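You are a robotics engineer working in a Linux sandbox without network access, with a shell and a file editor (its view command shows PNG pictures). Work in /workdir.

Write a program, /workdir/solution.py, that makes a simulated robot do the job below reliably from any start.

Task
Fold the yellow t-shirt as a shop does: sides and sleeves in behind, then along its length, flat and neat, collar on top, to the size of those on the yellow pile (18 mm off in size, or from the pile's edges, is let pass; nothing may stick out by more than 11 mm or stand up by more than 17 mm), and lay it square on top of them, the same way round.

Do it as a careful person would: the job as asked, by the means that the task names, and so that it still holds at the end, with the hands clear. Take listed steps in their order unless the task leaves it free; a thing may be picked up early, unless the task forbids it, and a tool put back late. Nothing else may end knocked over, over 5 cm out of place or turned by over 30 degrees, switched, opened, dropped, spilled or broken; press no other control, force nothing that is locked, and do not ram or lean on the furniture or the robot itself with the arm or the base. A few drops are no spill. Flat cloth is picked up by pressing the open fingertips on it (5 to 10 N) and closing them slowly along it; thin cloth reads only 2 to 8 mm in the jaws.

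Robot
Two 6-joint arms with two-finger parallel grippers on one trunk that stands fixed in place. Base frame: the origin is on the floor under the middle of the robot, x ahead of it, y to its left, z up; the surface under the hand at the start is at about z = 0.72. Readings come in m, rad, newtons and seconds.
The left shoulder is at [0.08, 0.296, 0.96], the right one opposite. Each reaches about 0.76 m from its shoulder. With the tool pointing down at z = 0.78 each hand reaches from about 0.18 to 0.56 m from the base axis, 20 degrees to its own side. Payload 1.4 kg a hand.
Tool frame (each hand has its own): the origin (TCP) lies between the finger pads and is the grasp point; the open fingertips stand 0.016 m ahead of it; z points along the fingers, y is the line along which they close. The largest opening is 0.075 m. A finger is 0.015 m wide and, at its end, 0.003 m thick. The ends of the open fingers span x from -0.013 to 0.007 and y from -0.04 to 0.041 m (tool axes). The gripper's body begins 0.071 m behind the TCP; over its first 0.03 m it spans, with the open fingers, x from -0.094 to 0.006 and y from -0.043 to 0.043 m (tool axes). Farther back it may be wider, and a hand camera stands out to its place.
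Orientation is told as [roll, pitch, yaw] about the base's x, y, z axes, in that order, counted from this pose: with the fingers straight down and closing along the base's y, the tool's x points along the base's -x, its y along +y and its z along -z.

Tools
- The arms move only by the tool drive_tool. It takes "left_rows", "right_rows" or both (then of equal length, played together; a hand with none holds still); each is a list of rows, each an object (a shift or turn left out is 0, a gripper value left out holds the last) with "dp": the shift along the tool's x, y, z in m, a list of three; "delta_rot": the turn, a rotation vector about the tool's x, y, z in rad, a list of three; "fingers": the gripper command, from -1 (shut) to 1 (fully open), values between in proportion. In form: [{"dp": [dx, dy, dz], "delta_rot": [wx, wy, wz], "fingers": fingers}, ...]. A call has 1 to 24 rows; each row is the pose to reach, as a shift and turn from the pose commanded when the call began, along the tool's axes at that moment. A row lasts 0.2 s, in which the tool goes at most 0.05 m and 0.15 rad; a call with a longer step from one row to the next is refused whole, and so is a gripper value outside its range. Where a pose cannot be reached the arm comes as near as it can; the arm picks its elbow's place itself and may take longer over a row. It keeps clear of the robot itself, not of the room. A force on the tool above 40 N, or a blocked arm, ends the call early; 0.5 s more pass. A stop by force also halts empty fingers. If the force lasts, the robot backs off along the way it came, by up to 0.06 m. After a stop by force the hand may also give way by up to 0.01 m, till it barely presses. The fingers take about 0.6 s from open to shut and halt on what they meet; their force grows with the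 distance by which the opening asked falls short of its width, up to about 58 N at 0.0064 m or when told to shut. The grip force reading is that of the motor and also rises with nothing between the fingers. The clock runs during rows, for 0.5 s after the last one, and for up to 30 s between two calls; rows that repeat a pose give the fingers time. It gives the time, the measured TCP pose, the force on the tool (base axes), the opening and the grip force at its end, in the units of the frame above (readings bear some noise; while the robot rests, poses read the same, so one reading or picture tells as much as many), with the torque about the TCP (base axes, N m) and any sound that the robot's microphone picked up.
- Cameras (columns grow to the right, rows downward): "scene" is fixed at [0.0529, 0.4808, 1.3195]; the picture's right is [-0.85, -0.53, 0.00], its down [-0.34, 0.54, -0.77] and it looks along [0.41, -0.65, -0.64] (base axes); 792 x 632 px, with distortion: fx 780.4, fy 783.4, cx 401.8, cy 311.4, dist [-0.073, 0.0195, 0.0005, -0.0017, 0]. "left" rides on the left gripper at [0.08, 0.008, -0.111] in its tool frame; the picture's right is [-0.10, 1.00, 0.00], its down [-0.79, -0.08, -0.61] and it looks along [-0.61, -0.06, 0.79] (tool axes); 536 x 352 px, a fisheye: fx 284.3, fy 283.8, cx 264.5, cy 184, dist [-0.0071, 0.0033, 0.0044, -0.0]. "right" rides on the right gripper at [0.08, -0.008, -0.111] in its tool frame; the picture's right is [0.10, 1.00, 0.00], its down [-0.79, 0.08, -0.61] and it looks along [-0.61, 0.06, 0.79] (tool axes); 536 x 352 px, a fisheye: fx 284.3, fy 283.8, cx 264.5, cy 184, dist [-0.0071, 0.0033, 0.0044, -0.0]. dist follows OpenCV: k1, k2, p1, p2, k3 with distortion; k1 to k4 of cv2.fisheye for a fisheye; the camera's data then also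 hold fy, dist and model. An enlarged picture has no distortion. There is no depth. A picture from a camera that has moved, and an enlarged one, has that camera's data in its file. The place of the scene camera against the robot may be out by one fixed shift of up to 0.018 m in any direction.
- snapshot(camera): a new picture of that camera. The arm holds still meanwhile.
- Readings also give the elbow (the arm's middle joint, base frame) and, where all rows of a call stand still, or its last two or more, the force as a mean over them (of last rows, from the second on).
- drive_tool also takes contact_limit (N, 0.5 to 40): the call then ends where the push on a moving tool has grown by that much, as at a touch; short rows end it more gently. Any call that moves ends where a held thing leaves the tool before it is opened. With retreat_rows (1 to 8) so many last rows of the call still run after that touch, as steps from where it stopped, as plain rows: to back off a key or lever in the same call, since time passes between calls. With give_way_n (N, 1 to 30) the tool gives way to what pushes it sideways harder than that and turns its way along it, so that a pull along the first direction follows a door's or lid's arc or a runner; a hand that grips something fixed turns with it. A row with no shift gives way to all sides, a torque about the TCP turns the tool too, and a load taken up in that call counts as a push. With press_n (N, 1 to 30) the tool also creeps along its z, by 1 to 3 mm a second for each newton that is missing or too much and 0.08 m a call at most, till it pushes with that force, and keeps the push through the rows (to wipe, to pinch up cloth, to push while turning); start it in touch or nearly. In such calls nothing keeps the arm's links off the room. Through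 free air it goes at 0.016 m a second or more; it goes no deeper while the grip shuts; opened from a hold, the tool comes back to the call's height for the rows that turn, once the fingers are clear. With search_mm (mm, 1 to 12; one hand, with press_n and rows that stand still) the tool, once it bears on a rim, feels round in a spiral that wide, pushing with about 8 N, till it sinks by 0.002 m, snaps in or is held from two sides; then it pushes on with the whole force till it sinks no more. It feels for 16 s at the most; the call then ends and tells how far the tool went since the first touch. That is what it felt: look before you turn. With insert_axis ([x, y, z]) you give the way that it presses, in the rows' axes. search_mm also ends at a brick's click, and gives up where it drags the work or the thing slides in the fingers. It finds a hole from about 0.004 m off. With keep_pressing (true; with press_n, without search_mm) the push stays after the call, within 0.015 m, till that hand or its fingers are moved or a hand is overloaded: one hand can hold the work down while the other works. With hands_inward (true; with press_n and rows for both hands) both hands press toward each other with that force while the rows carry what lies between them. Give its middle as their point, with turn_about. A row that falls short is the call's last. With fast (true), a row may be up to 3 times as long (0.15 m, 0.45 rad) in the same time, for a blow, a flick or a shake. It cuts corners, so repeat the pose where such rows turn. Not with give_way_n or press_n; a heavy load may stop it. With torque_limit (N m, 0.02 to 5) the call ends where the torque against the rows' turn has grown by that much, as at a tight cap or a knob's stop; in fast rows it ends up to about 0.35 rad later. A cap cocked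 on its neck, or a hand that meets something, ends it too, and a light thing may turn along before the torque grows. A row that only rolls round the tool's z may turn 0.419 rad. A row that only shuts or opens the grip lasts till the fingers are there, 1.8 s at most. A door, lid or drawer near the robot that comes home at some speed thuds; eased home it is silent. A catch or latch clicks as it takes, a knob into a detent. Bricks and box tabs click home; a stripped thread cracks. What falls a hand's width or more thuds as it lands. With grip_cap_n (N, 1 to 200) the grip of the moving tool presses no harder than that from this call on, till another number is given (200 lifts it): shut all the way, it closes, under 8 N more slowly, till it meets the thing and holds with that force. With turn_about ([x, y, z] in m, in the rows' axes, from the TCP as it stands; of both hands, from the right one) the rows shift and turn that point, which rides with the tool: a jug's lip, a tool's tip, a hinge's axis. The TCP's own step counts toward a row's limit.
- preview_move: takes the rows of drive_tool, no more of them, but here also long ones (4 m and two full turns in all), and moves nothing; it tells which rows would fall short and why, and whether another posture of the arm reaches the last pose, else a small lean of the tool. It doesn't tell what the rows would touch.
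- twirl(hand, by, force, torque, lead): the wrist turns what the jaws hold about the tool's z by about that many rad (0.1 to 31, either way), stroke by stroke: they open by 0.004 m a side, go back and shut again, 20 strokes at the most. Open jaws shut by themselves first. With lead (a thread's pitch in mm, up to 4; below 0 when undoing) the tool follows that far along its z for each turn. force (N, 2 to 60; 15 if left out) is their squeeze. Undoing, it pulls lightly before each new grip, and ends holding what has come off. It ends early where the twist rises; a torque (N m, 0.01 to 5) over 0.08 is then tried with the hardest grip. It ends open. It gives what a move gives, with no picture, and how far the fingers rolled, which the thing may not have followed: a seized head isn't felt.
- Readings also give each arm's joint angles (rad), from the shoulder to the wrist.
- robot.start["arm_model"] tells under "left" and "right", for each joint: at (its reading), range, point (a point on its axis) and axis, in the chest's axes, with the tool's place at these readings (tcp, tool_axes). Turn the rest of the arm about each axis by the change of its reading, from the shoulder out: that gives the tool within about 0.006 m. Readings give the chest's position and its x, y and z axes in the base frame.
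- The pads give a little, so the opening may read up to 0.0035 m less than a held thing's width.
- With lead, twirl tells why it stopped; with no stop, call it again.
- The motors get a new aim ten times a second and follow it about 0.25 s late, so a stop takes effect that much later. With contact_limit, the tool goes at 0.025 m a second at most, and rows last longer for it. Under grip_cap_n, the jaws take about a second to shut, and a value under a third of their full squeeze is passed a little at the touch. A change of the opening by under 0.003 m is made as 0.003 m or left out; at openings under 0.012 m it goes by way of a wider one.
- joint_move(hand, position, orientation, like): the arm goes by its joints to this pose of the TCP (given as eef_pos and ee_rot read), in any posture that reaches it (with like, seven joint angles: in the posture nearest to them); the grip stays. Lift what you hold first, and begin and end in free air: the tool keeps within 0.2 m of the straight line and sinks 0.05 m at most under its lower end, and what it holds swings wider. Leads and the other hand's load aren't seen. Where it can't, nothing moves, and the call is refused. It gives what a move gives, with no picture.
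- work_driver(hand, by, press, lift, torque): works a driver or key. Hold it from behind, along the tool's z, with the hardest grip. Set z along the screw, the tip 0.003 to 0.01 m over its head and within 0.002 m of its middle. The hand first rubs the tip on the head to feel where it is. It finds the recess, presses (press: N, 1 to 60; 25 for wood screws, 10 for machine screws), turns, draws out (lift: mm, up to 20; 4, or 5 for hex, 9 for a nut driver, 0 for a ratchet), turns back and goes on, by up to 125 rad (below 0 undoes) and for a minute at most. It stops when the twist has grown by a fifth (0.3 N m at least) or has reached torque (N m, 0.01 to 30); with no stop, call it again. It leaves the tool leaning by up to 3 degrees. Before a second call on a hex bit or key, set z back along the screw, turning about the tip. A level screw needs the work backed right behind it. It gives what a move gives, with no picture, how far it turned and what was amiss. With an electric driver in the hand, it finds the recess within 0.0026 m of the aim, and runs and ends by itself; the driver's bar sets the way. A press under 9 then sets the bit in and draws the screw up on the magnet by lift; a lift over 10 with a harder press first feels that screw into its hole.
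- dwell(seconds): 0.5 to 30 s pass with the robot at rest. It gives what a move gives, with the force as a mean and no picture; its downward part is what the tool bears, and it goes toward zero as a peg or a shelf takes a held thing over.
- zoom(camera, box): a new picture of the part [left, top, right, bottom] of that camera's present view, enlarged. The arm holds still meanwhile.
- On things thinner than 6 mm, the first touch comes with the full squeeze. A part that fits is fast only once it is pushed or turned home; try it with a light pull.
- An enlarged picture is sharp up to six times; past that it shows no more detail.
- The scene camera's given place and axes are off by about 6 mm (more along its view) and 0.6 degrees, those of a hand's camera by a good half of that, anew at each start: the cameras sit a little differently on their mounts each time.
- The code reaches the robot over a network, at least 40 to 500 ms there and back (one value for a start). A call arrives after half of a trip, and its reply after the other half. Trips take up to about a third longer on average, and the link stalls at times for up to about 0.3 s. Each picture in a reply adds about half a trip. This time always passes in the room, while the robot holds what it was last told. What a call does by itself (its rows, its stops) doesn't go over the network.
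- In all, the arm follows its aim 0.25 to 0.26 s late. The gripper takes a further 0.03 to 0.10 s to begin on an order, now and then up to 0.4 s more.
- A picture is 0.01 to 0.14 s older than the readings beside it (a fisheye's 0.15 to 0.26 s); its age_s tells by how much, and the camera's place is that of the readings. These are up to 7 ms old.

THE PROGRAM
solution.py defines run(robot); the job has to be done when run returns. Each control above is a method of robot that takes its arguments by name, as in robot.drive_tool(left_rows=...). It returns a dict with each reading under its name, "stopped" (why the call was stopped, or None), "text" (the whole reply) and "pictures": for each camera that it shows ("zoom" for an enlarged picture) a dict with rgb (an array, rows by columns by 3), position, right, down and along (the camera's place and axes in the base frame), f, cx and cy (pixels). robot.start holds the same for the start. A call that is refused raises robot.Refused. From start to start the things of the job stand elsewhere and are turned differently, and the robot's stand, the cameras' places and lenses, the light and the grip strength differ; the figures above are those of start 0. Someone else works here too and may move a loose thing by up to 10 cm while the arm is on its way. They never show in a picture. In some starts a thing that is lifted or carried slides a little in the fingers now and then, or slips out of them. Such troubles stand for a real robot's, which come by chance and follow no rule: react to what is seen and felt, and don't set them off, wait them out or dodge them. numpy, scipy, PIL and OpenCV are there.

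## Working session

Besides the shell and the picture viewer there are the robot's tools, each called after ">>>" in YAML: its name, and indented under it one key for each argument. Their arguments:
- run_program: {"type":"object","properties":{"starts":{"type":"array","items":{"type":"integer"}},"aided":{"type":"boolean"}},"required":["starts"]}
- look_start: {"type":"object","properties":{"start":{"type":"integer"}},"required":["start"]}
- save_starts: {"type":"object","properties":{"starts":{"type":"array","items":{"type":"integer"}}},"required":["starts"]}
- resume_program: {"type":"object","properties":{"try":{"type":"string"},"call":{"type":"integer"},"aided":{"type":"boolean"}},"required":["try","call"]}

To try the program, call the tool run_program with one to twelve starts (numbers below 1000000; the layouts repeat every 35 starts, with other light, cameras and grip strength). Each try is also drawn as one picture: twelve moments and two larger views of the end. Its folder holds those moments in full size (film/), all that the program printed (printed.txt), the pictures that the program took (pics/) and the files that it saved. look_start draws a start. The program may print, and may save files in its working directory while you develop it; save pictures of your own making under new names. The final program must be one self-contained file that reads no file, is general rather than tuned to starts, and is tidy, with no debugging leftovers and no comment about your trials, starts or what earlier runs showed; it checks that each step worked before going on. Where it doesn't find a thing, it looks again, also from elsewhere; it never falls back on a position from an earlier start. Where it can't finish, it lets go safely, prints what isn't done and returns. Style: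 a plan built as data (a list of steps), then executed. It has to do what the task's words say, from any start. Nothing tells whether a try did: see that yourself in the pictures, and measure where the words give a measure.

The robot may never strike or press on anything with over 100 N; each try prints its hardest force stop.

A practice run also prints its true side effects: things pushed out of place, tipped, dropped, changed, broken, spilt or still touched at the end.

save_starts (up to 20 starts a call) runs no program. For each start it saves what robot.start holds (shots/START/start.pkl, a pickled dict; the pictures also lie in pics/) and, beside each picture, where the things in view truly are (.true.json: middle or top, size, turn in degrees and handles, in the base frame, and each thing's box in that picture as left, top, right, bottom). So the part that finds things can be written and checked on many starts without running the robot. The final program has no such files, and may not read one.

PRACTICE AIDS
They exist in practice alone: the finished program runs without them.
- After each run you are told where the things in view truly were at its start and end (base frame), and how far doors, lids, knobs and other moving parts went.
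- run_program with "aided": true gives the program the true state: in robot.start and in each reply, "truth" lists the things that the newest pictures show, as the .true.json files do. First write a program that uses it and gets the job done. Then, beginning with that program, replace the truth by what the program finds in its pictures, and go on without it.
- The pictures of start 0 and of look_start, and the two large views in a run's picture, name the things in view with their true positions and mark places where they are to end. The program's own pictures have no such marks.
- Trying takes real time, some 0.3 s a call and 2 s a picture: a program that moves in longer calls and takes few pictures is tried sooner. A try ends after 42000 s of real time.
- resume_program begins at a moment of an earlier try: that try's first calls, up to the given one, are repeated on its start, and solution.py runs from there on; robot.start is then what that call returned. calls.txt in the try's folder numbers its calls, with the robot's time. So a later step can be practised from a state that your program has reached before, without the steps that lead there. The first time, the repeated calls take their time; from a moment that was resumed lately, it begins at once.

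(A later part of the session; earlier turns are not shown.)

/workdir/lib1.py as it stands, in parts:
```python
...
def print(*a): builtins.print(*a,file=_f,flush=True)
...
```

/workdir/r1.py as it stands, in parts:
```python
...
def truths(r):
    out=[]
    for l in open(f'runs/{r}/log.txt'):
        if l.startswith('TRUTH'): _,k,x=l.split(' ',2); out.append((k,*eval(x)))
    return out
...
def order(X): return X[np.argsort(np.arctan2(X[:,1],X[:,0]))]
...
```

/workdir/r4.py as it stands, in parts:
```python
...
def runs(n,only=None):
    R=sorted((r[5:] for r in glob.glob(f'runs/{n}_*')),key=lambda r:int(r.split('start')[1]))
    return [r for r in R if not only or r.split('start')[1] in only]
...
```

>>> run_program:
  starts: [1049,1066,1107,1290,1440,1463,1474,1502,1519,1523,1543,1566]
  aided: true

```text
start 1049: the program ran to its end; ended at 177 s after 97 calls; force stops 0; side effects: ht pile was pushed out of place; picture: runs/039_start1049/film.png
truly, at the start (base frame, m): yellow t-shirt middle [0.439, 0.097, 0.722], its own corners (two of the hem, then the upper outer ends) [[0.173, 0.27, 0.722], [0.187, -0.095, 0.723], [0.576, -0.172, 0.723], [0.555, 0.376, 0.723]], the middle of its top edge [0.663, 0.106, 0.722], 100% lying open; folded yellow t-shirt middle [0.316, -0.333, 0.772], turned -96.0 degrees; folded yellow t-shirt middle [0.325, -0.34, 0.751], turned -95.0 degrees; folded yellow t-shirt middle [0.319, -0.336, 0.73], turned -98.0 degrees; red tape gun middle [0.364, 0.514, 0.749], turned 10.0 degrees
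truly, at the end (base frame, m): yellow t-shirt middle [0.367, -0.205, 0.795], its own corners (two of the hem, then the upper outer ends) [[0.465, -0.197, 0.798], [0.461, -0.282, 0.784], [0.427, -0.247, 0.791], [0.416, -0.235, 0.804]], the middle of its top edge [0.492, -0.216, 0.783], 30% lying open; folded yellow t-shirt middle [0.375, -0.208, 0.772], turned -98.0 degrees; folded yellow t-shirt middle [0.384, -0.217, 0.751], turned -97.0 degrees; folded yellow t-shirt middle [0.379, -0.213, 0.73], turned -100.0 degrees; red tape gun middle [0.364, 0.514, 0.749], turned 10.0 degrees
truly, parts that move: brown carton right top flap turns from 90 (shut) to 0 (open) degrees: -0 at the start, -0 to -0 on the way, -0 at the end

start 1066: the program ran to its end; ended at 167 s after 97 calls; force stops 0; side effects: ht pile was pushed out of place; picture: runs/039_start1066/film.png
truly, at the start (base frame, m): yellow t-shirt middle [0.458, 0.095, 0.722], its own corners (two of the hem, then the upper outer ends) [[0.199, 0.278, 0.722], [0.198, -0.087, 0.723], [0.584, -0.18, 0.722], [0.585, 0.369, 0.723]], the middle of its top edge [0.682, 0.094, 0.722], 100% lying open; folded yellow t-shirt middle [0.355, -0.312, 0.772], turned -74.0 degrees; folded yellow t-shirt middle [0.367, -0.307, 0.751], turned -73.0 degrees; red tape gun middle [0.364, 0.564, 0.749], turned 10.0 degrees; folded yellow t-shirt middle [0.36, -0.303, 0.73], turned -75.0 degrees
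truly, at the end (base frame, m): yellow t-shirt middle [0.359, -0.241, 0.792], its own corners (two of the hem, then the upper outer ends) [[0.463, -0.182, 0.787], [0.459, -0.284, 0.79], [0.436, -0.239, 0.788], [0.416, -0.274, 0.796]], the middle of its top edge [0.484, -0.281, 0.784], 29% lying open; folded yellow t-shirt middle [0.37, -0.223, 0.772], turned -91.0 degrees; folded yellow t-shirt middle [0.379, -0.225, 0.751], turned -90.0 degrees; folded yellow t-shirt middle [0.373, -0.222, 0.73], turned -93.0 degrees; red tape gun middle [0.364, 0.564, 0.749], turned 10.0 degrees

start 1107: the program ran to its end; ended at 167 s after 97 calls; force stops 0; side effects: ht pile was pushed out of place; picture: runs/039_start1107/film.png
truly, at the start (base frame, m): yellow t-shirt middle [0.483, 0.021, 0.722], its own corners (two of the hem, then the upper outer ends) [[0.237, 0.222, 0.722], [0.211, -0.142, 0.723], [0.589, -0.262, 0.723], [0.63, 0.285, 0.723]], the middle of its top edge [0.706, 0.005, 0.722], 100% lying open; folded yellow t-shirt middle [0.315, -0.384, 0.772], turned -100.0 degrees; folded yellow t-shirt middle [0.323, -0.394, 0.751], turned -99.0 degrees; folded yellow t-shirt middle [0.318, -0.389, 0.73], turned -101.0 degrees; red tape gun middle [0.364, 0.464, 0.749], turned 10.0 degrees
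truly, at the end (base frame, m): yellow t-shirt middle [0.37, -0.212, 0.793], its own corners (two of the hem, then the upper outer ends) [[0.477, -0.161, 0.785], [0.472, -0.248, 0.791], [0.428, -0.2, 0.788], [0.425, -0.259, 0.796]], the middle of its top edge [0.498, -0.233, 0.78], 30% lying open; folded yellow t-shirt middle [0.377, -0.211, 0.772], turned -95.0 degrees; folded yellow t-shirt middle [0.386, -0.217, 0.751], turned -94.0 degrees; folded yellow t-shirt middle [0.38, -0.213, 0.73], turned -97.0 degrees; red tape gun middle [0.364, 0.464, 0.749], turned 10.0 degrees
truly, parts that move: brown carton right top flap turns from 90 (shut) to 0 (open) degrees: -0 at the start, -0 to -0 on the way, -0 at the end

start 1290: the program ran to its end; ended at 166 s after 97 calls; force stops 0; side effects: ht pile was pushed out of place; picture: runs/039_start1290/film.png
truly, at the start (base frame, m): yellow t-shirt middle [0.475, -0.042, 0.722], its own corners (two of the hem, then the upper outer ends) [[0.227, 0.157, 0.722], [0.204, -0.207, 0.723], [0.584, -0.324, 0.723], [0.619, 0.224, 0.723]], the middle of its top edge [0.699, -0.056, 0.722], 100% lying open; folded yellow t-shirt middle [0.396, -0.445, 0.772], turned -106.0 degrees; folded yellow t-shirt middle [0.404, -0.456, 0.751], turned -105.0 degrees; red tape gun middle [0.414, 0.414, 0.749], turned 10.0 degrees; folded yellow t-shirt middle [0.4, -0.447, 0.73], turned -107.0 degrees
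truly, at the end (base frame, m): yellow t-shirt middle [0.382, -0.212, 0.793], its own corners (two of the hem, then the upper outer ends) [[0.482, -0.187, 0.794], [0.478, -0.254, 0.79], [0.435, -0.192, 0.792], [0.431, -0.249, 0.796]], the middle of its top edge [0.509, -0.216, 0.782], 30% lying open; folded yellow t-shirt middle [0.39, -0.21, 0.772], turned -93.0 degrees; folded yellow t-shirt middle [0.399, -0.213, 0.751], turned -92.0 degrees; folded yellow t-shirt middle [0.393, -0.21, 0.73], turned -94.0 degrees; red tape gun middle [0.414, 0.414, 0.749], turned 10.0 degrees; brown carton right bottom flap middle [0.308, 0.645, 0.724], turned to -0.0 degrees (shut 90.0, open 0.0); brown carton right wall middle [0.39, 0.645, 0.724], turned to 2.0 degrees (shut 90.0, open 0.0)
truly, parts that move: brown carton right top flap turns from 90 (shut) to 0 (open) degrees: -0 at the start, -0 to -0 on the way, -0 at the end; brown carton right wall turns from 90 (shut) to 0 (open) degrees: 2 at the start, 2 to 2 on the way, 2 at the end; brown carton right bottom flap turns from 90 (shut) to 0 (open) degrees: -0 at the start, -0 to -0 on the way, -0 at the end; brown carton back wall turns from 90 (shut) to 0 (open) degrees: 178 at the start, 178 to 178 on the way, 178 at the end

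start 1440: the program ran to its end; ended at 177 s after 97 calls; force stops 0; side effects: ht pile was pushed out of place; picture: runs/039_start1440/film.png
truly, at the start (base frame, m): yellow t-shirt middle [0.42, -0.006, 0.722], its own corners (two of the hem, then the upper outer ends) [[0.163, 0.18, 0.722], [0.158, -0.185, 0.723], [0.543, -0.282, 0.723], [0.551, 0.266, 0.723]], the middle of its top edge [0.644, -0.01, 0.722], 100% lying open; folded yellow t-shirt middle [0.328, -0.399, 0.772], turned -76.0 degrees; folded yellow t-shirt middle [0.34, -0.393, 0.751], turned -75.0 degrees; folded yellow t-shirt middle [0.333, -0.389, 0.73], turned -78.0 degrees; red tape gun middle [0.364, 0.464, 0.749], turned 10.0 degrees
truly, at the end (base frame, m): yellow t-shirt middle [0.387, -0.219, 0.795], its own corners (two of the hem, then the upper outer ends) [[0.467, -0.214, 0.792], [0.472, -0.243, 0.788], [0.438, -0.231, 0.8], [0.438, -0.247, 0.815]], the middle of its top edge [0.508, -0.219, 0.776], 29% lying open; folded yellow t-shirt middle [0.385, -0.216, 0.772], turned -93.0 degrees; folded yellow t-shirt middle [0.394, -0.22, 0.751], turned -92.0 degrees; folded yellow t-shirt middle [0.388, -0.217, 0.73], turned -94.0 degrees; red tape gun middle [0.364, 0.464, 0.749], turned 10.0 degrees

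start 1463: the program ran to its end; ended at 176 s after 97 calls; force stops 0; side effects: ht pile was pushed out of place; picture: runs/039_start1463/film.png
truly, at the start (base frame, m): yellow t-shirt middle [0.487, 0.04, 0.722], its own corners (two of the hem, then the upper outer ends) [[0.252, 0.253, 0.722], [0.206, -0.109, 0.723], [0.578, -0.248, 0.723], [0.647, 0.296, 0.723]], the middle of its top edge [0.709, 0.011, 0.722], 100% lying open; folded yellow t-shirt middle [0.314, -0.41, 0.772], turned -96.0 degrees; folded yellow t-shirt middle [0.322, -0.417, 0.751], turned -95.0 degrees; folded yellow t-shirt middle [0.317, -0.413, 0.73], turned -97.0 degrees; red tape gun middle [0.364, 0.464, 0.749], turned 10.0 degrees
truly, at the end (base frame, m): yellow t-shirt middle [0.372, -0.211, 0.794], its own corners (two of the hem, then the upper outer ends) [[0.484, -0.162, 0.787], [0.473, -0.281, 0.789], [0.432, -0.243, 0.793], [0.421, -0.239, 0.801]], the middle of its top edge [0.496, -0.206, 0.782], 30% lying open; folded yellow t-shirt middle [0.378, -0.215, 0.772], turned -95.0 degrees; folded yellow t-shirt middle [0.387, -0.221, 0.751], turned -94.0 degrees; folded yellow t-shirt middle [0.381, -0.218, 0.73], turned -97.0 degrees; red tape gun middle [0.364, 0.464, 0.749], turned 10.0 degrees

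start 1474: the program ran to its end; ended at 169 s after 97 calls; force stops 0; side effects: ht pile was pushed out of place; picture: runs/039_start1474/film.png
truly, at the start (base frame, m): yellow t-shirt middle [0.434, 0.064, 0.722], its own corners (two of the hem, then the upper outer ends) [[0.173, 0.245, 0.722], [0.175, -0.12, 0.723], [0.562, -0.21, 0.723], [0.559, 0.339, 0.723]], the middle of its top edge [0.658, 0.065, 0.722], 100% lying open; folded yellow t-shirt middle [0.31, -0.403, 0.772], turned -90.0 degrees; folded yellow t-shirt middle [0.321, -0.404, 0.751], turned -89.0 degrees; folded yellow t-shirt middle [0.313, -0.4, 0.73], turned -92.0 degrees; red tape gun middle [0.364, 0.464, 0.749], turned 10.0 degrees
truly, at the end (base frame, m): yellow t-shirt middle [0.385, -0.205, 0.792], its own corners (two of the hem, then the upper outer ends) [[0.496, -0.133, 0.788], [0.491, -0.25, 0.791], [0.451, -0.238, 0.788], [0.441, -0.205, 0.788]], the middle of its top edge [0.508, -0.195, 0.784], 30% lying open; folded yellow t-shirt middle [0.393, -0.217, 0.772], turned -93.0 degrees; folded yellow t-shirt middle [0.402, -0.222, 0.751], turned -92.0 degrees; folded yellow t-shirt middle [0.396, -0.218, 0.73], turned -95.0 degrees; red tape gun middle [0.364, 0.464, 0.749], turned 10.0 degrees
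truly, parts that move: brown carton right top flap turns from 90 (shut) to 0 (open) degrees: -0 at the start, -0 to -0 on the way, -0 at the end; brown carton right wall turns from 90 (shut) to 0 (open) degrees: 2 at the start, 2 to 2 on the way, 2 at the end; brown carton back top flap turns from 90 (shut) to 0 (open) degrees: 0 at the start, 0 to 0 on the way, 0 at the end

start 1502: the program ran to its end; ended at 172 s after 97 calls; force stops 0; side effects: ht pile was pushed out of place; picture: runs/039_start1502/film.png
truly, at the start (base frame, m): yellow t-shirt middle [0.45, 0.039, 0.722], its own corners (two of the hem, then the upper outer ends) [[0.172, 0.192, 0.722], [0.212, -0.171, 0.723], [0.606, -0.22, 0.723], [0.546, 0.325, 0.723]], the middle of its top edge [0.673, 0.063, 0.722], 100% lying open; folded yellow t-shirt middle [0.321, -0.368, 0.772], turned -97.0 degrees; folded yellow t-shirt middle [0.33, -0.375, 0.751], turned -96.0 degrees; folded yellow t-shirt middle [0.325, -0.371, 0.73], turned -98.0 degrees; red tape gun middle [0.364, 0.464, 0.749], turned 10.0 degrees
truly, at the end (base frame, m): yellow t-shirt middle [0.381, -0.207, 0.794], its own corners (two of the hem, then the upper outer ends) [[0.486, -0.171, 0.788], [0.469, -0.235, 0.794], [0.439, -0.234, 0.799], [0.435, -0.23, 0.806]], the middle of its top edge [0.507, -0.213, 0.781], 29% lying open; folded yellow t-shirt middle [0.388, -0.208, 0.772], turned -95.0 degrees; folded yellow t-shirt middle [0.397, -0.214, 0.751], turned -94.0 degrees; folded yellow t-shirt middle [0.391, -0.21, 0.73], turned -96.0 degrees; red tape gun middle [0.364, 0.464, 0.749], turned 10.0 degrees
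truly, parts that move: brown carton right top flap turns from 90 (shut) to 0 (open) degrees: -0 at the start, -0 to -0 on the way, -0 at the end; brown carton right wall turns from 90 (shut) to 0 (open) degrees: 2 at the start, 2 to 2 on the way, 2 at the end

start 1519: the program ran to its end; ended at 164 s after 97 calls; force stops 0; side effects: ht pile was pushed out of place; picture: runs/039_start1519/film.png
truly, at the start (base frame, m): yellow t-shirt middle [0.466, 0.065, 0.722], its own corners (two of the hem, then the upper outer ends) [[0.199, 0.237, 0.722], [0.214, -0.128, 0.723], [0.604, -0.204, 0.723], [0.581, 0.345, 0.723]], the middle of its top edge [0.69, 0.074, 0.722], 100% lying open; folded yellow t-shirt middle [0.336, -0.34, 0.772], turned -92.0 degrees; folded yellow t-shirt middle [0.346, -0.342, 0.751], turned -91.0 degrees; folded yellow t-shirt middle [0.339, -0.339, 0.73], turned -93.0 degrees; red tape gun middle [0.364, 0.514, 0.749], turned 10.0 degrees
truly, at the end (base frame, m): yellow t-shirt middle [0.366, -0.212, 0.794], its own corners (two of the hem, then the upper outer ends) [[0.457, -0.201, 0.791], [0.464, -0.285, 0.788], [0.434, -0.21, 0.792], [0.42, -0.227, 0.793]], the middle of its top edge [0.488, -0.227, 0.783], 31% lying open; folded yellow t-shirt middle [0.373, -0.209, 0.772], turned -95.0 degrees; folded yellow t-shirt middle [0.383, -0.215, 0.751], turned -93.0 degrees; folded yellow t-shirt middle [0.377, -0.211, 0.73], turned -96.0 degrees; red tape gun middle [0.364, 0.514, 0.749], turned 10.0 degrees

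start 1523: the program ran to its end; ended at 172 s after 97 calls; force stops 0; side effects: ht pile was pushed out of place; picture: runs/039_start1523/film.png
truly, at the start (base frame, m): yellow t-shirt middle [0.468, 0.053, 0.722], its own corners (two of the hem, then the upper outer ends) [[0.215, 0.244, 0.722], [0.202, -0.121, 0.723], [0.586, -0.226, 0.723], [0.604, 0.322, 0.723]], the middle of its top edge [0.692, 0.045, 0.722], 100% lying open; folded yellow t-shirt middle [0.326, -0.405, 0.772], turned -94.0 degrees; folded yellow t-shirt middle [0.335, -0.409, 0.751], turned -93.0 degrees; folded yellow t-shirt middle [0.329, -0.406, 0.73], turned -96.0 degrees
truly, at the end (base frame, m): yellow t-shirt middle [0.402, -0.192, 0.792], its own corners (two of the hem, then the upper outer ends) [[0.488, -0.102, 0.789], [0.521, -0.242, 0.787], [0.47, -0.219, 0.792], [0.481, -0.184, 0.788]], the middle of its top edge [0.525, -0.189, 0.782], 31% lying open; folded yellow t-shirt middle [0.404, -0.204, 0.772], turned -91.0 degrees; folded yellow t-shirt middle [0.414, -0.206, 0.751], turned -90.0 degrees; folded yellow t-shirt middle [0.407, -0.203, 0.73], turned -92.0 degrees; red tape gun middle [0.364, 0.464, 0.749], turned 10.0 degrees
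truly, parts that move: brown carton right top flap turns from 90 (shut) to 0 (open) degrees: -0 at the start, -0 to -0 on the way, -0 at the end

start 1543: the program ran to its end; ended at 184 s after 97 calls; force stops 0; side effects: ht pile was pushed out of place; picture: runs/039_start1543/film.png
truly, at the start (base frame, m): yellow t-shirt middle [0.506, -0.073, 0.722], its own corners (two of the hem, then the upper outer ends) [[0.275, 0.144, 0.722], [0.223, -0.217, 0.723], [0.593, -0.363, 0.723], [0.67, 0.18, 0.723]], the middle of its top edge [0.728, -0.105, 0.722], 100% lying open; red tape gun middle [0.414, 0.364, 0.749], turned 10.0 degrees; folded yellow t-shirt middle [0.475, -0.548, 0.772], turned -88.0 degrees; folded yellow t-shirt middle [0.488, -0.547, 0.751], turned -87.0 degrees; folded yellow t-shirt middle [0.479, -0.544, 0.73], turned -90.0 degrees
truly, at the end (base frame, m): yellow t-shirt middle [0.427, -0.208, 0.795], its own corners (two of the hem, then the upper outer ends) [[0.514, -0.176, 0.788], [0.54, -0.226, 0.786], [0.483, -0.199, 0.788], [0.485, -0.23, 0.799]], the middle of its top edge [0.551, -0.199, 0.776], 29% lying open; folded yellow t-shirt middle [0.426, -0.213, 0.772], turned -85.0 degrees; folded yellow t-shirt middle [0.44, -0.209, 0.751], turned -84.0 degrees; red tape gun middle [0.414, 0.364, 0.749], turned 10.0 degrees; folded yellow t-shirt middle [0.434, -0.207, 0.73], turned -87.0 degrees; brown carton right bottom flap middle [0.308, 0.595, 0.724], turned to -0.0 degrees (shut 90.0, open 0.0); brown carton right wall middle [0.39, 0.595, 0.724], turned to 2.0 degrees (shut 90.0, open 0.0); brown carton back bottom flap middle [0.304, 0.63, 0.731], turned to 0.0 degrees (shut 90.0, open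 0.0); brown carton right top flap middle [0.473, 0.595, 0.724], turned to -0.0 degrees (shut 90.0, open 0.0); brown carton back wall middle [0.39, 0.63, 0.731], turned to 178.0 degrees (shut 90.0, open 0.0); brown carton back top flap middle [0.477, 0.63, 0.731], turned to 0.0 degrees (shut 90.0, open 0.0)
truly, parts that move: brown carton right top flap turns from 90 (shut) to 0 (open) degrees: -0 at the start, -0 to -0 on the way, -0 at the end; brown carton right wall turns from 90 (shut) to 0 (open) degrees: 2 at the start, 2 to 2 on the way, 2 at the end; brown carton right bottom flap turns from 90 (shut) to 0 (open) degrees: -0 at the start, -0 to -0 on the way, -0 at the end; brown carton back bottom flap turns from 90 (shut) to 0 (open) degrees: 0 at the start, 0 to 0 on the way, 0 at the end; brown carton back wall turns from 90 (shut) to 0 (open) degrees: 178 at the start, 178 to 178 on the way, 178 at the end; brown carton back top flap turns from 90 (shut) to 0 (open) degrees: 0 at the start, 0 to 0 on the way, 0 at the end

start 1566: the program ran to its end; ended at 199 s after 109 calls; force stops 0; side effects: ht pile was pushed out of place; picture: runs/039_start1566/film.png
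truly, at the start (base frame, m): yellow t-shirt middle [0.481, 0.152, 0.722], its own corners (two of the hem, then the upper outer ends) [[0.219, 0.331, 0.722], [0.224, -0.034, 0.723], [0.612, -0.121, 0.723], [0.604, 0.428, 0.723]], the middle of its top edge [0.705, 0.155, 0.722], 100% lying open; folded yellow t-shirt middle [0.482, -0.344, 0.772], turned -86.0 degrees; folded yellow t-shirt middle [0.495, -0.34, 0.751], turned -85.0 degrees; folded yellow t-shirt middle [0.489, -0.338, 0.73], turned -88.0 degrees; red tape gun middle [0.414, 0.564, 0.749], turned 10.0 degrees
truly, at the end (base frame, m): yellow t-shirt middle [0.442, -0.215, 0.794], its own corners (two of the hem, then the upper outer ends) [[0.531, -0.174, 0.788], [0.555, -0.255, 0.787], [0.513, -0.242, 0.795], [0.497, -0.229, 0.802]], the middle of its top edge [0.564, -0.208, 0.782], 31% lying open; folded yellow t-shirt middle [0.443, -0.207, 0.772], turned -84.0 degrees; folded yellow t-shirt middle [0.456, -0.202, 0.751], turned -83.0 degrees; folded yellow t-shirt middle [0.45, -0.2, 0.73], turned -85.0 degrees; red tape gun middle [0.414, 0.564, 0.749], turned 10.0 degrees
truly, parts that move: brown carton right top flap turns from 90 (shut) to 0 (open) degrees: -0 at the start, -0 to -0 on the way, -0 at the end; brown carton right wall turns from 90 (shut) to 0 (open) degrees: 2 at the start, 2 to 2 on the way, 2 at the end
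```

```bash
cd /workdir; cat r4.py | head -40; cat > r39.py <<'E'
"""multi-lay factors"""
from r4 import *
rows=[]
for r in runs(sys.argv[1]):
    i=0
    for k,t,pl in truths(r):
        if not k.startswith('lay') or not t: continue
        o,h=np.array(pl[-1][0][:2]),pl[-1][1]; C=order(loc(t['corners'],o,h))*1e3; own=loc(t['own_corners']+[t['neck']],o,h)*1e3
        row=[int(r[9:]),i,*map(int,k[3:]),C[2,1]-C[1,1],(C[2,1]+C[1,1])/2,own[4,1],own[4,0],(own[0,0]+own[1,0])/2,own[0,1]-own[1,1],(own[0,1]+own[1,1])/2,C[3,1]-C[0,1],(C[3,1]+C[0,1])/2,(t['top_z']-.8)*1e3,(t['centre'][2]-.79)*1e3,(C[2,0]+C[1,0])/2,(C[3,0]+C[0,0])/2]
        rows.append(row); i+=1
M=np.array(rows); keys='start i D E T W sh neck necku hemu hemW hemv nearW nearv top cz far near'.split()
print(*[f'{k:>5}' for k in keys])
for m in M: print(*[f'{x:5.0f}' for x in m])
S=sorted(set(M[:,0])); X=np.c_[M[:,2:5],M[:,1],np.array([M[:,0]==s for s in S]).T]
for j in range(5,len(keys)):
  for f,nm in ((lambda y:y,''),(abs,'abs')):
    if nm and keys[j] not in('sh','neck','hemv'): continue
    Y=f(M[:,j]); b=np.linalg.lstsq(X,Y,rcond=None)[0]; s=np.sqrt(((Y-X@b)**2).sum()/(len(Y)-len(b))); se=s*np.sqrt(np.diag(np.linalg.inv(X.T@X)))
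    print(f'{nm+keys[j]:8} mean {Y.mean():6.1f} sd {Y.std():4.1f} res {s:4.1f} ',*[f'{k} {v:5.1f}({e:.1f})' for k,v,e in zip('DETi',b,se)])
E
python r39.py 039
```

```text
"""python r4.py RUN tag,tag,... [starts] : merged top views at the first fit with that tag"""
from r2 import *
def merged(P,place,hd,z,ur,vr,res):
    V=[topview(p,place,hd,z,ur,vr,res) for p in P]; M=[(v.min(2)>.08)*(v.max(2)>.3)*1.+1e-3 for v in V]
    return u8(sum(v*m[...,None] for v,m in zip(V,M))/sum(M)[...,None])
def runs(n,only=None):
    R=sorted((r[5:] for r in glob.glob(f'runs/{n}_*')),key=lambda r:int(r.split('start')[1]))
    return [r for r in R if not only or r.split('start')[1] in only]
if __name__=='__main__':
  ims=[]; tags=sys.argv[2].split(',')
  for tag in tags:
   for r in runs(sys.argv[1],sys.argv[3:]):
    L=load(r); I=fits(L,tag); im=np.zeros((280,270,3),np.uint8)
    if I:
        P,F=fitpics(L,I[0]); im=merged(P,F['place'],F['heading'],.727,.28,.27,.002)[:280,:270]; lab(im,f"{r[9:]} {F['agree']:.2f}")
    ims.append(im)
  grid(ims,6)
start     i     D     E     T     W    sh  neck necku  hemu  hemW  hemv nearW nearv   top    cz   far  near
 1049     0     1     1     1   212    25    21   110    90    74    10   209     6    21     5   103  -111
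 1049     1     1     0     0   216    15    11   115    98    87    -0   206     4    20     5   104  -106
 1049     2     0     1     0   214    12     6   117    89    75   -12   204     4    20     6   107  -108
 1049     3     0     0     1   214    13     8   117    92    85   -19   211     3    19     5   108  -107
 1066     0     0     1     1   217   -25   -24   123    77   109     8   197     1    17     4   108  -107
 1066     1     1     0     1   211   -24   -31   114    87   107     6   194     1    21     3   101  -111
 1066     2     0     0     0   207   -27   -32   120    82   109     9   191    -2    20     4   105  -110
 1066     3     1     1     0   172   -28   -56   115    91   102    -7   187    -2    17     2   118  -108
 1107     0     1     0     0   195    -1    -4   119    94    57     9   185    -2    18     5   113  -108
 1107     1     0     1     0   206    -1    -8   123    89    59     8   182    -1    18     6   113  -109
 1107     2     0     0     1   207     2    -7   122    83    76    10   191    -1    17     5   114  -109
 1107     3     1     1     1   211    -1   -11   122    96    87    15   190    -1    17     4   111  -109
 1290     0     1     1     0   218    -3     2   118    96    58    -2   206    -1    20     4   106  -108
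 1290     1     0     1     1   217     5    11   115    86    60    -0   211    -0    19     5   108  -109
 1290     2     1     0     1   233     4    12   113    98    73     3   212    -2    21     3    99  -106
 1290     3     0     0     0   222    -3     0   119    90    67    -6   207    -1    20     4   108  -107
 1440     0     1     1     0   227    -4    -1   118    86    12    -4   204     2    21     7   110  -103
 1440     1     0     1     1   224    -1     6   119    74    33    -8   209     2    20     6   112  -105
 1440     2     1     0     1   228     7    13   121   101    31    -3   202    -2    18     5   115   -99
 1440     3     0     0     0   224    -4     3   123    85    29    -8   198    -0    21     6   118   -99
 1463     0     0     0     1   221    -0     8   116    65    97    -7   217   -10    19     7   109  -106
 1463     1     1     1     1   233    11    17   116    96   107    -6   219    -9    17     4   104  -107
 1463     2     1     0     0   225    19    30   112    98   110     1   212    -7    20     3   102  -106
 1463     3     0     1     0   234    13    19   117   100   119     2   212    -7    17     4   105  -107
 1474     0     1     0     0   220    20    22   115   100   123    34   193     4    21     4   103  -108
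 1474     1     0     1     0   225     5     6   120    98   110    17   198     5    18     5   108  -107
 1474     2     0     0     1   219     7     9   119    96   103    18   205     4    19     5   108  -106
 1474     3     1     1     1   206    17    27   114    99   117    31   198     3    21     3   107  -109
 1502     0     1     1     1   216    13    -2   119    95    59    16   204    -3    24     5   111  -105
 1502     1     1     0     0   215    11    -3   117   100    60    12   204    -5    23     5   107  -102
 1502     2     0     1     0   212    15     0   118    83    61    13   203    -5    23     5   110  -105
 1502     3     0     0     1   215    15     5   119    89    65    13   208    -5    23     4   108  -105
 1519     0     1     0     1   236    -9    -4   115    98    92   -20   193     5    21     4   100  -107
 1519     1     0     0     0   234   -14   -10   114    86   102   -17   192     5    22     5    99  -107
 1519     2     1     1     0   248    -8    -9   112    97    89   -29   193     1    19     4    92  -104
 1519     3     0     1     1   251    -6    -9   116    90    83   -27   195     4    19     4    98  -107
 1523     0     0     1     0   240    13     2   121    94   136    14   195    -0    22     4   106  -103
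 1523     1     0     0     1   240    20    10   121    95   135    22   199    -1    23     4   106  -100
 1523     2     1     1     1   256    19    12   122   101   142    24   200    -3    23     2   101   -99
 1523     3     1     0     0   255    22    16   121   100   139    34   193    -1    25     2   100   -98
 1543     0     0     0     0   204    -7    -6   125    74    29    -5   189     5    21     7   121  -106
 1543     1     1     1     0   216    -6     0   123    92    36    -7   193     3    20     5   116  -100
 1543     2     0     1     1   212   -14   -10   127    90    45    -9   194     7    17     5   121  -103
 1543     3     1     0     1   213    -2     4   125   101    53     3   193     7    21     5   118   -99
 1566     0     1     0     1   224    13     9   118   104    83    -5   208    -2    20     3   104  -103
 1566     1     0     0     0   228    -2    -3   119    91    68    -6   204    -2    20     5   110  -103
 1566     2     1     1     0   236    -4    -8   119   103    89   -13   202    -3    19     3   105  -104
 1566     3     0     1     1   232    -8   -14   120    98    83   -18   209    -1    18     4   110  -103
W        mean  221.7 sd 15.2 res  8.7  D   0.5(2.5) E   1.1(2.5) T   2.0(2.5) i   0.7(1.1)
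sh       mean    2.3 sd 13.1 res  4.9  D   4.1(1.4) E  -1.4(1.4) T   1.8(1.4) i   0.1(0.6)
abssh    mean   10.8 sd  7.7 res  4.5  D   2.3(1.3) E  -0.1(1.3) T   0.2(1.3) i   0.3(0.6)
neck     mean    0.8 sd 15.4 res  7.0  D   3.7(2.0) E  -3.4(2.0) T   3.6(2.0) i  -0.5(0.9)
absneck  mean   11.4 sd 10.4 res  6.0  D   5.2(1.7) E   0.8(1.7) T   0.6(1.7) i   2.3(0.8)
necku    mean  118.4 sd  3.7 res  2.0  D  -2.4(0.6) E   0.3(0.6) T   0.0(0.6) i   0.2(0.3)
hemu     mean   92.1 sd  8.1 res  5.4  D  10.1(1.6) E   0.1(1.6) T  -1.1(1.6) i   2.3(0.7)
hemW     mean   81.9 sd 31.5 res  7.4  D   3.0(2.2) E  -1.4(2.1) T   2.5(2.2) i   3.0(1.0)
hemv     mean    1.9 sd 14.6 res  6.1  D   4.3(1.8) E  -2.5(1.8) T   0.9(1.8) i  -0.7(0.8)
abshemv  mean   11.8 sd  8.7 res  4.8  D   1.3(1.4) E   1.4(1.4) T   1.0(1.4) i   1.5(0.6)
nearW    mean  200.5 sd  8.6 res  2.2  D  -0.9(0.6) E   0.3(0.6) T   5.0(0.6) i  -0.2(0.3)
nearv    mean   -0.1 sd  4.0 res  1.3  D  -0.5(0.4) E   0.2(0.4) T   0.4(0.4) i  -0.3(0.2)
top      mean   20.0 sd  2.0 res  1.1  D   0.6(0.3) E  -1.1(0.3) T  -0.4(0.3) i  -0.2(0.1)
cz       mean    4.5 sd  1.2 res  0.5  D  -1.1(0.2) E  -0.1(0.1) T  -0.2(0.1) i  -0.4(0.1)
far      mean  107.8 sd  6.1 res  3.3  D  -2.9(1.0) E   0.4(0.9) T  -0.1(0.9) i   0.1(0.4)
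near     mean -105.4 sd  3.4 res  1.6  D   0.9(0.5) E  -0.9(0.5) T  -0.2(0.5) i   0.5(0.2)
```

```bash
cd /workdir; cat src/a_geom.py src/b_vision.py src/c_shapes.py
```

```text
"""Fold the yellow t-shirt as a shop does and lay it on the yellow pile.

The shirt is turned on the table till both hands reach its left side, pinched there, lifted and laid
down in a zigzag, which folds both sides in behind. The strip is turned back, pinched across its
middle and laid on the pile, which is drawn within reach for that and pushed back afterwards.
"""
from collections import namedtuple
from contextlib import suppress

import cv2
import numpy as np
from scipy.interpolate import PchipInterpolator, RBFInterpolator
from scipy.spatial.transform import Rotation

HANDS = ("left", "right")
TABLE = 0.72                          # height of the table top
TOOL_DOWN = np.diag([-1.0, 1.0, -1.0])
FINGERTIP = 0.016                     # how far the fingertips stand ahead of the TCP
WIDE = 0.075                          # the largest opening


class Trouble(Exception):
    """A step did not work."""


# ---------------------------------------------------------------- geometry
# A pose is (x, y, z, yaw, tilt, lean) of the fingertips, in m and degrees. The fingers close across
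# the yaw; tilt swings them forward along it, lean to its right. The camera rides behind them.

def unit(degrees):
    return np.array([np.cos(np.radians(degrees)), np.sin(np.radians(degrees))])


def bearing(vector):
    return np.degrees(np.arctan2(vector[1], vector[0]))


def skew(v):
    return np.array([[0, -v[2], v[1]], [v[2], 0, -v[0]], [-v[1], v[0], 0]])


def turned(rotvec):
    return cv2.Rodrigues(np.asarray(rotvec, float))[0]


def rotvec(matrix):
    return cv2.Rodrigues(matrix)[0].ravel()


def squared_up(axes):
    u, _, vt = np.linalg.svd(np.array(axes, float).T)
    return u @ vt


def tool_axes(yaw, tilt, lean):
    yaw, tilt, lean = np.radians([yaw, tilt, lean])
    return turned([0, 0, yaw]) @ turned([-lean, 0, 0]) @ turned([0, -tilt, 0]) @ TOOL_DOWN


def eased(count):
    """Fractions of a way, one for each row, slow at both ends."""
    t = np.arange(1, count + 1) / count
    return t - 0.8 * np.sin(2 * np.pi * t) / (2 * np.pi)


def curve(waypoints, count):
    """Rows along a smooth curve through waypoints that begin with x, y, z."""
    waypoints = np.array(waypoints, float)
    way = np.r_[0, np.cumsum(np.linalg.norm(np.diff(waypoints[:, :3], axis=0), axis=1) + 1e-4)]
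    return PchipInterpolator(way / way[-1], waypoints)(eased(count))


# ---------------------------------------------------------------- arms
# An arm's error is what its readings leave out: six joint offsets (rad) and a shift (m).

ERROR_SPREAD = np.r_[np.radians([0.8, 0.5, 0.6, 2.0, 1.8, 2.2]), 0.003, 0.003, 0.005]
PLAY = np.r_[np.radians([0.1, 0.1, 0.15, 0.7, 0.5, 0.4]), 0.0015, 0.0015, 0.002]
SEEN_TOO_HIGH = 0.004                 # how much higher a hand seems in its own pictures than it is
JOINTS = [0, 1, 3, 4, 5, 6]           # the seventh listed joint is fixed


class Arm:
    """One arm's kinematics, its latest readings and its estimated error."""

    def __init__(self, hand, start):
        model, chest = start["arm_model"][hand], np.array(start["chest position"])
        axes = np.array(model["axis"])[JOINTS]
        self.hand = hand
        self.zero = np.array(model["at"])[JOINTS]
        self.points = np.array(model["point"])[JOINTS] + chest
        self.axes = axes / np.linalg.norm(axes, axis=1, keepdims=True)
        self.zero_axes = squared_up(model["tool_axes"])
        self.zero_tip = np.array(model["tcp"]) + chest + self.zero_axes[:, 2] * FINGERTIP
        self.limits = np.array(model["range"])[JOINTS] + np.outer([0.07, 0.07, 0.07, 0.07, 0.07, 0.03], [1, -1])
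        self.limits[2, 0] = 0.72      # a nearly straight elbow misreads forces
        self.usual_error = np.zeros(9)
        self.error = np.zeros(9)
        self.read(start)
        self.pose = np.r_[self.tip(), np.degrees(start[hand + "_ee_rot"][2]), 0, 0]

    def read(self, reply):
        self.tcp = np.array(reply[self.hand + "_eef_pos"])
        self.rotation = Rotation.from_euler("xyz", reply[self.hand + "_ee_rot"]).as_matrix() @ TOOL_DOWN
        self.joints = np.array(reply[self.hand + "_joint angles"])[JOINTS]
        self.opening, self.force = reply[self.hand + "_opening"], np.linalg.norm(reply[self.hand + "_force"])

    def forward(self, joints):
        """Fingertip, tool axes, and how a turn of each joint shifts and turns the fingertip."""
        rotation, shift, points, axes = np.eye(3), np.zeros(3), np.zeros((6, 3)), np.zeros((6, 3))
        for i in range(6):
            points[i], axes[i] = rotation @ self.points[i] + shift, rotation @ self.axes[i]
            rotation = rotation @ turned(self.axes[i] * (joints[i] - self.zero[i]))
            shift = points[i] - rotation @ self.points[i]
        tip = rotation @ self.zero_tip + shift
        return tip, rotation @ self.zero_axes, np.vstack([np.cross(axes, tip - points).T, axes.T])

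    def error_effect(self, joints, point=None):
        """The matrix that takes an error to the shift and turn of the fingertip, or of a point on the hand."""
        tip, _, effect = self.forward(joints)
        if point is not None:
            effect[:3] -= skew(point - tip) @ effect[3:]
        return np.hstack([effect, np.eye(6, 3)])

    def slip(self, joints):
        """The shift and turn from the fingertips as read to the true ones. An upright hand's height is as read."""
        slip, slant = self.error_effect(joints) @ self.error, 1 + self.forward(joints)[1][2, 2]
        slip[2] = (slip[2] - SEEN_TOO_HIGH) * min(slant / 0.1, 1)
        return slip

    def tip(self):
        return self.tcp + self.rotation[:, 2] * FINGERTIP + self.slip(self.joints)[:3]

    def inverse(self, tip, rotation, joints):
        """Joints that put the fingertips there, with the nearest orientation that the arm can take."""
        weight = np.r_[1, 1, 1, 0.02, 0.02, 0.02]
        low, high = self.limits.T - [np.minimum(self.usual_error[:6], 0), np.maximum(self.usual_error[:6], 0)]
        for _ in range(30):
            now, axes, effect = self.forward(joints)
            miss, effect, free = weight * np.r_[tip - now, rotvec(rotation @ axes.T)], weight[:, None] * effect, np.ones(6, bool)
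            for _ in range(6):
                step = np.linalg.solve((effect * free).T @ (effect * free) + 2e-5 * np.eye(6), (effect * free).T @ miss)
                stuck = free & np.where(step < 0, joints <= low, joints >= high)
                if not stuck.any():
                    break
                free[stuck.argmax()] = False
            size = np.abs(step).max()
            joints = np.clip(joints + step * min(1, 0.3 / max(size, 1e-9)), low, high)
            if size < 2e-3:
                break
        return joints

    def tilt_needed(self, place, yaw):
        """The least tilt with which the fingertips reach a place on the table, both at one height."""
        for tilt in range(0, 42, 3):
            axes = tool_axes(yaw, tilt, 0)
            reached = self.forward(self.inverse(np.r_[place, TABLE + 0.04], axes, self.zero))[1]
            if np.linalg.norm(rotvec(axes @ reached.T)) < 0.015:
                break
        return tilt

    def aims(self, poses):
        """The TCP places and tool axes to command so that the fingertips truly take these poses."""
        aims, joints = [], self.joints
        for pose in poses:
            slip = self.slip(joints)
            tip = pose[:3] - slip[:3]
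            joints = self.inverse(tip, turned(-slip[3:]) @ tool_axes(*pose[3:]), joints)
            axes = self.forward(joints)[1]
            aims.append((tip - axes[:, 2] * FINGERTIP, axes))
        return aims


# ---------------------------------------------------------------- seeing

BADGE_RADIUS = 0.030
SLACK = 0.007                         # how far cloth usually lies from its ideal outline


class Picture:
    """A hand camera's picture with the table's colour as white, and the arm's posture at the time."""

    def __init__(self, data, arm):
        image = cv2.GaussianBlur(data["rgb"].astype(np.float32), (0, 0), 0.8) + 3
        few = image[::4, ::4].reshape(-1, 3)
        palest = few.min(1)
        self.image = image / np.median(few[palest >= np.percentile(palest, 90)], 0)
        self.focal, self.middle = np.array([data["f"], data["fy"]]), np.array([data["cx"], data["cy"]])
        self.lens = np.r_[np.array(data["dist"])[3::-1], 1]
        self.axes, self.place = squared_up([data["right"], data["down"], data["along"]]), np.array(data["position"])
        self.arm, self.effect = arm, arm.error_effect(arm.joints, self.place)
        self.error = arm.usual_error

    def camera(self):
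        slip = self.effect @ self.error
        return self.place + slip[:3], turned(slip[3:]) @ self.axes

    def pixels(self, points):
        place, axes = self.camera()
        seen = (points - place) @ axes
        aside = np.hypot(seen[..., 0], seen[..., 1]) + 1e-9
        angle = np.arctan2(aside, seen[..., 2])
        return self.middle + self.focal * seen[..., :2] * (angle * np.polyval(self.lens, angle ** 2) / aside)[..., None]

    def rays(self, pixels):
        """Directions in the camera's axes."""
        flat = (pixels - self.middle) / self.focal
        angle = radius = np.linalg.norm(flat, axis=1) + 1e-9
        for _ in range(3):
            angle = radius / np.polyval(self.lens, angle ** 2)
        return np.c_[flat * (np.sin(angle) / radius)[:, None], np.cos(angle)]

    def colours(self, pixels):
        """At a grid of pixels: yellowness, whether it is yellow cloth, whether it is white."""
        colour = cv2.remap(self.image, pixels.astype(np.float32), None, cv2.INTER_LINEAR)
        red, green, blue = np.moveaxis(colour, -1, 0)
        tint = green - blue
        cloth = (tint > 0.42 * green) & (green > 0.2) & (red < 1.45 * green)
        return tint, cloth, (np.abs(tint) < 0.22 * green) & (green > 0.36)

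    def edges(self, points, normals, reach):
        """Where cloth gives way to white along each normal: found or not, the pixel, and metres per pixel."""
        count, steps = 41, np.linspace(-reach, reach, 41)
        pixels = self.pixels(points[:, None] + normals[:, None] * steps[:, None])
        tint, cloth, white = self.colours(pixels)
        pitch = np.linalg.norm(pixels[:, -1] - pixels[:, 0], axis=1) / (count - 1) + 1e-3
        wide = np.clip(np.round(3 / pitch), 1, 9).astype(int)
        narrow, line = np.maximum(wide // 3, 1), np.arange(len(points))

        def at(values, offset):
            return values[line[:, None], np.clip(np.arange(count) + offset[:, None], 0, count - 1)]

        fall = (at(tint, -narrow) - at(tint, narrow)) * (1 - 0.3 * np.abs(steps) / reach)
        fall *= at(cloth, -wide) & (at(tint, wide) < 0.3 * at(tint, -wide)) & at(white, 2 * wide)
        best = fall.argmax(1)
        found = (fall[line, best] > 0.02) & (best > 0) & (best < count - 1)
        return found, pixels[line, best], (steps[1] - steps[0]) / pitch


class Shape:
    """A thing's outline and its white badge, as edge points in its own axes.

    u runs toward the collar and v to the left of that. corners: rows of u, v, z, clockwise. top: the height
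    of the upper face. rough: how far the edges' height may be out. Cloth warps as its anchors shift.
    """

    def __init__(self, name, corners, top, rough, badge, anchors=(), tall=False):
        self.name, self.top, self.rough, self.badge, self.tall = name, top, rough, badge, tall
        self.corners = np.array(corners, float)
        self.anchors = np.array(anchors, float).reshape(-1, 2)
        self.blend = RBFInterpolator(self.anchors, np.eye(len(anchors))) if anchors else lambda points: np.zeros((len(points), 0))
        edge = []
        for a, b in zip(self.corners, np.roll(self.corners, -1, 0)):
            length = np.linalg.norm(b[:2] - a[:2])
            if length > 0.015:
                normal = np.array([a[1] - b[1], b[0] - a[0], 0]) / length
                edge += [(a + (b - a) * k / length, normal, False) for k in np.linspace(0.006, length - 0.006, int(length / 0.012))]
        edge += [(np.r_[badge + BADGE_RADIUS * unit(angle), top], np.r_[-unit(angle), 0], True) for angle in range(0, 360, 18)]
        self.points, self.normals, self.on_badge = (np.array(column) for column in zip(*edge))
        self.shares = self.blend(self.points[:, :2])
        self.give = (self.shares[:, :, None] * self.normals[:, None, :2]).reshape(len(edge), self.anchors.size)

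    def stencil(self, heading, cell):
        """A top view for matching: positive on cloth, negative on the badge and just outside."""
        half = int((np.linalg.norm(self.corners[:, :2], axis=1).max() + 0.03) / cell)
        axes = np.array([unit(heading), unit(heading + 90)]) / cell
        inside = np.zeros((2 * half + 1, 2 * half + 1), np.float32)
        cv2.fillPoly(inside, [np.int32(np.round(self.corners[:, :2] @ axes + half))], 1)
        stencil = 2 * inside - cv2.dilate(inside, np.ones((9, 9)))
        cv2.circle(stencil, tuple(int(k) for k in np.round(self.badge @ axes + half)), int(BADGE_RADIUS / cell), -2, -1)
        return stencil


class Thing:
    """Where a shape lies: its origin, its heading in degrees, and the shifts of its anchors."""

    def __init__(self, shape, place, heading, warp=None):
        self.shape, self.place, self.heading = shape, np.array(place, float), float(heading)
        self.warp = 0 * shape.anchors if warp is None else warp
        self.edge_count, self.agreement = 0, 0.0

    def at(self, u, v):
        u, v = (u, v) + self.shape.blend([[u, v]])[0] @ self.warp
        return self.place + u * unit(self.heading) + v * unit(self.heading + 90)

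    def riding_on(self, base):
        """The thing beneath this one, to be known from now on by this one's outline."""
        shape, axes = self.shape, np.array([unit(base.heading), unit(base.heading + 90)])
        corners = [(*axes @ (self.at(u, v) - base.place), z) for u, v, z in shape.corners]
        badge = axes @ (self.at(*shape.badge) - base.place)
        return Thing(Shape(shape.name, corners, shape.top, shape.rough, badge, tall=True), base.place, base.heading)

    def outline(self):
        axes = turned([0, 0, np.radians(self.heading)]).T
        points = self.shape.points + self.shape.shares @ self.warp @ np.eye(2, 3)
        return points @ axes + np.r_[self.place, 0], self.shape.normals @ axes


def search(pictures, shape, area, headings):
    """The best match of a shape, its origin within an area (x from, x to, y from, y to), in a top view."""
    cell = 0.006
    stencils = [shape.stencil(heading, cell) for heading in headings]
    margin = len(stencils[0]) // 2 * cell
    x, y = np.meshgrid(np.arange(area[0] - margin, area[1] + margin + cell, cell), np.arange(area[2] - margin, area[3] + margin + cell, cell))
    votes = np.zeros(x.shape, np.float32)
    for picture in pictures:
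        _, cloth, white = picture.colours(picture.pixels(np.dstack([x, y, np.full(x.shape, shape.top)])))
        votes += cloth.astype(np.float32) - white
    matches = [cv2.minMaxLoc(cv2.matchTemplate(np.clip(votes, -1, 1), stencil, cv2.TM_CCORR)) for stencil in stencils]
    best = int(np.argmax([match[1] for match in matches]))
    return Thing(shape, np.array([area[0], area[2]]) + cell * np.array(matches[best][3]), headings[best])


def fit(pictures, guess, doubt=0.05, arm_doubt=PLAY, reaches=(0.045, 0.03, 0.018, 0.01, 0.008)):
    """Move a thing's outline onto the edges in the pictures, and refine the arms' errors with it.

    The unknowns are the thing's place, heading and warp, an error for each arm and some play for each picture.
    """
    shape, size = guess.shape, 3 + guess.warp.size
    spread = np.r_[doubt, doubt, doubt * 4, np.full(guess.warp.size, SLACK), np.tile(arm_doubt, 2), np.tile(PLAY, len(pictures))]
    slots = [(size + 9 * HANDS.index(p.arm.hand) + np.arange(9), size + 18 + 9 * i + np.arange(9)) for i, p in enumerate(pictures)]
    unknown = np.zeros(len(spread))

    def apply():
        for picture, (shared, own) in zip(pictures, slots):
            picture.error = picture.arm.usual_error + unknown[shared] + unknown[own]
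        return Thing(shape, guess.place + unknown[:2], guess.heading + np.degrees(unknown[2]), guess.warp + unknown[3:size].reshape(-1, 2))

    def slant(picture, points, normals):
        """How far each edge seems to move inward when it rises by one unit."""
        back = picture.camera()[0] - points
        return (back * normals).sum(1) / back[:, 2]

    def in_sight(picture, points, normals):
        """Grazing views tell nothing, and a tall thing's near sides show its lower layers, not its outline."""
        slants = slant(picture, points, normals)
        steep = np.linalg.norm(picture.camera()[0] - points, axis=1) < 3 * (picture.camera()[0][2] - points[:, 2])
        return steep & (np.abs(slants) * shape.rough < 0.006) & (shape.on_badge | ~((slants > 0.02) & shape.tall))

    thing = apply()
    for reach in reaches:
        points, normals = thing.outline()
        marks = []
        for picture in pictures:
            found, pixels, grain = picture.edges(points, normals, reach)
            found &= in_sight(picture, points, normals)
            noise = np.sqrt(grain ** 2 + (shape.rough * slant(picture, points, normals)) ** 2 + 0.002 ** 2)
            marks.append((found, picture.rays(pixels[found]), noise[found]))
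        for _ in range(2):
            normal_matrix, pull, thing_count = np.diag(spread ** -2.0), unknown * spread ** -2.0, 0
            for picture, (shared, own), (found, rays, noise) in zip(pictures, slots, marks):
                place, axes = picture.camera()
                point, normal, way = points[found], normals[found], rays @ axes.T
                way *= ((point[:, 2] - place[2]) / way[:, 2])[:, None]
                miss = ((place + way - point) * normal).sum(1)
                slide = np.c_[normal[:, :2], -(normal * way).sum(1) / way[:, 2]]
                slope = np.zeros((len(miss), len(unknown)))
                slope[:, :2], slope[:, 3:size] = -normal[:, :2], -shape.give[found]
                slope[:, 2] = -np.cross(place + way - np.r_[thing.place, 0], normal)[:, 2]
                slope[:, shared] = slope[:, own] = np.c_[slide, np.cross(way, slide)] @ picture.effect
                weight = 1 / noise ** 2 / (1 + (miss / np.maximum(1.5 * noise, reach / 4)) ** 2)
                normal_matrix += (slope.T * weight) @ slope
                pull += (slope.T * weight) @ miss
                thing_count += int((np.abs(miss) < 2 * noise).sum())
            unknown -= np.linalg.solve(normal_matrix, pull)
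            thing = apply()
            points, normals = thing.outline()
    wrong = 0
    for picture in pictures:
        _, cloth, white = picture.colours(picture.pixels(points[:, None] + normals[:, None] * np.array([[-0.012], [0.012]])))
        wrong += int(((white[:, 0] | cloth[:, 1]) & in_sight(picture, points, normals) & ~shape.on_badge).sum())
    thing.edge_count, thing.agreement = thing_count, thing_count / max(thing_count + wrong, 1)
    return thing



# ---------------------------------------------------------------- the shirts

HEM, SHOULDER, NECK, BADGE = -0.2435, 0.231, 0.2435, 0.1165     # places along the flat shirt, from its middle
WIDTH, LENGTH, PILE_TOP = 0.215, 0.244, TABLE + 0.058            # of the folded shirts on the pile
PILE_MIDDLE = (0.005, -0.004)                                    # where the top shirt lies in the pile's outline
COLLAR = [(NECK, 0.071), (0.257, 0.059), (0.2465, 0.038), (0.242, 0.015)]
OPEN_SIDE = [(HEM, 0.184), (0.0515, 0.185), (0.0385, 0.222), (0.1395, 0.286), (0.2155, 0.150)]
STRIP_SIDE = [(HEM, 0.096), (0, 0.101), (SHOULDER, 0.106)]       # the strip is the shirt with its sides folded in
PACKET_SIDE = [(-0.122, 0.098), (0.105, 0.11)]                   # the packet is the strip folded along its length
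PILE_OUTLINE = [(-0.106, 0.090), (-0.052, 0.098), (0.024, 0.103), (0.090, 0.103), (0.123, 0.072), (0.120, -0.050), (0.113, -0.090),
                (0.090, -0.112), (0.0, -0.112), (-0.050, -0.108), (-0.110, -0.099), (-0.114, -0.040), (-0.110, 0.045)]


def both_sides(left, *height):
    return [(u, v, *height) for u, v in left] + [(u, -v, *height) for u, v in reversed(left)]


FLAT = Shape("flat shirt", both_sides(OPEN_SIDE + COLLAR, TABLE + 0.0035), TABLE + 0.006, 0.002, (BADGE, 0))
SHIRT = Shape("open shirt", FLAT.corners, FLAT.top, 0.002, FLAT.badge,
              both_sides([(HEM, 0.184), (0.05, 0.185), (0.14, 0.286)]) + [(NECK, 0)])
STRIP = Shape("shirt with its sides in", both_sides(STRIP_SIDE + COLLAR, TABLE + 0.010), TABLE + 0.013, 0.004, FLAT.badge,
              both_sides(STRIP_SIDE) + [FLAT.badge])
PILE = Shape("pile", [(u, v, TABLE + 0.048) for u, v in PILE_OUTLINE], TABLE + 0.053, 0.003, (-0.014, 0.003), tall=True)
ON_PILE = Shape("folded shirt on the pile", both_sides(PACKET_SIDE + [(0.122, 0.075)], PILE_TOP + 0.012), PILE_TOP + 0.025, 0.004, (-0.01, 0),
                both_sides(PACKET_SIDE) + [(-0.01, 0)], tall=True)
```

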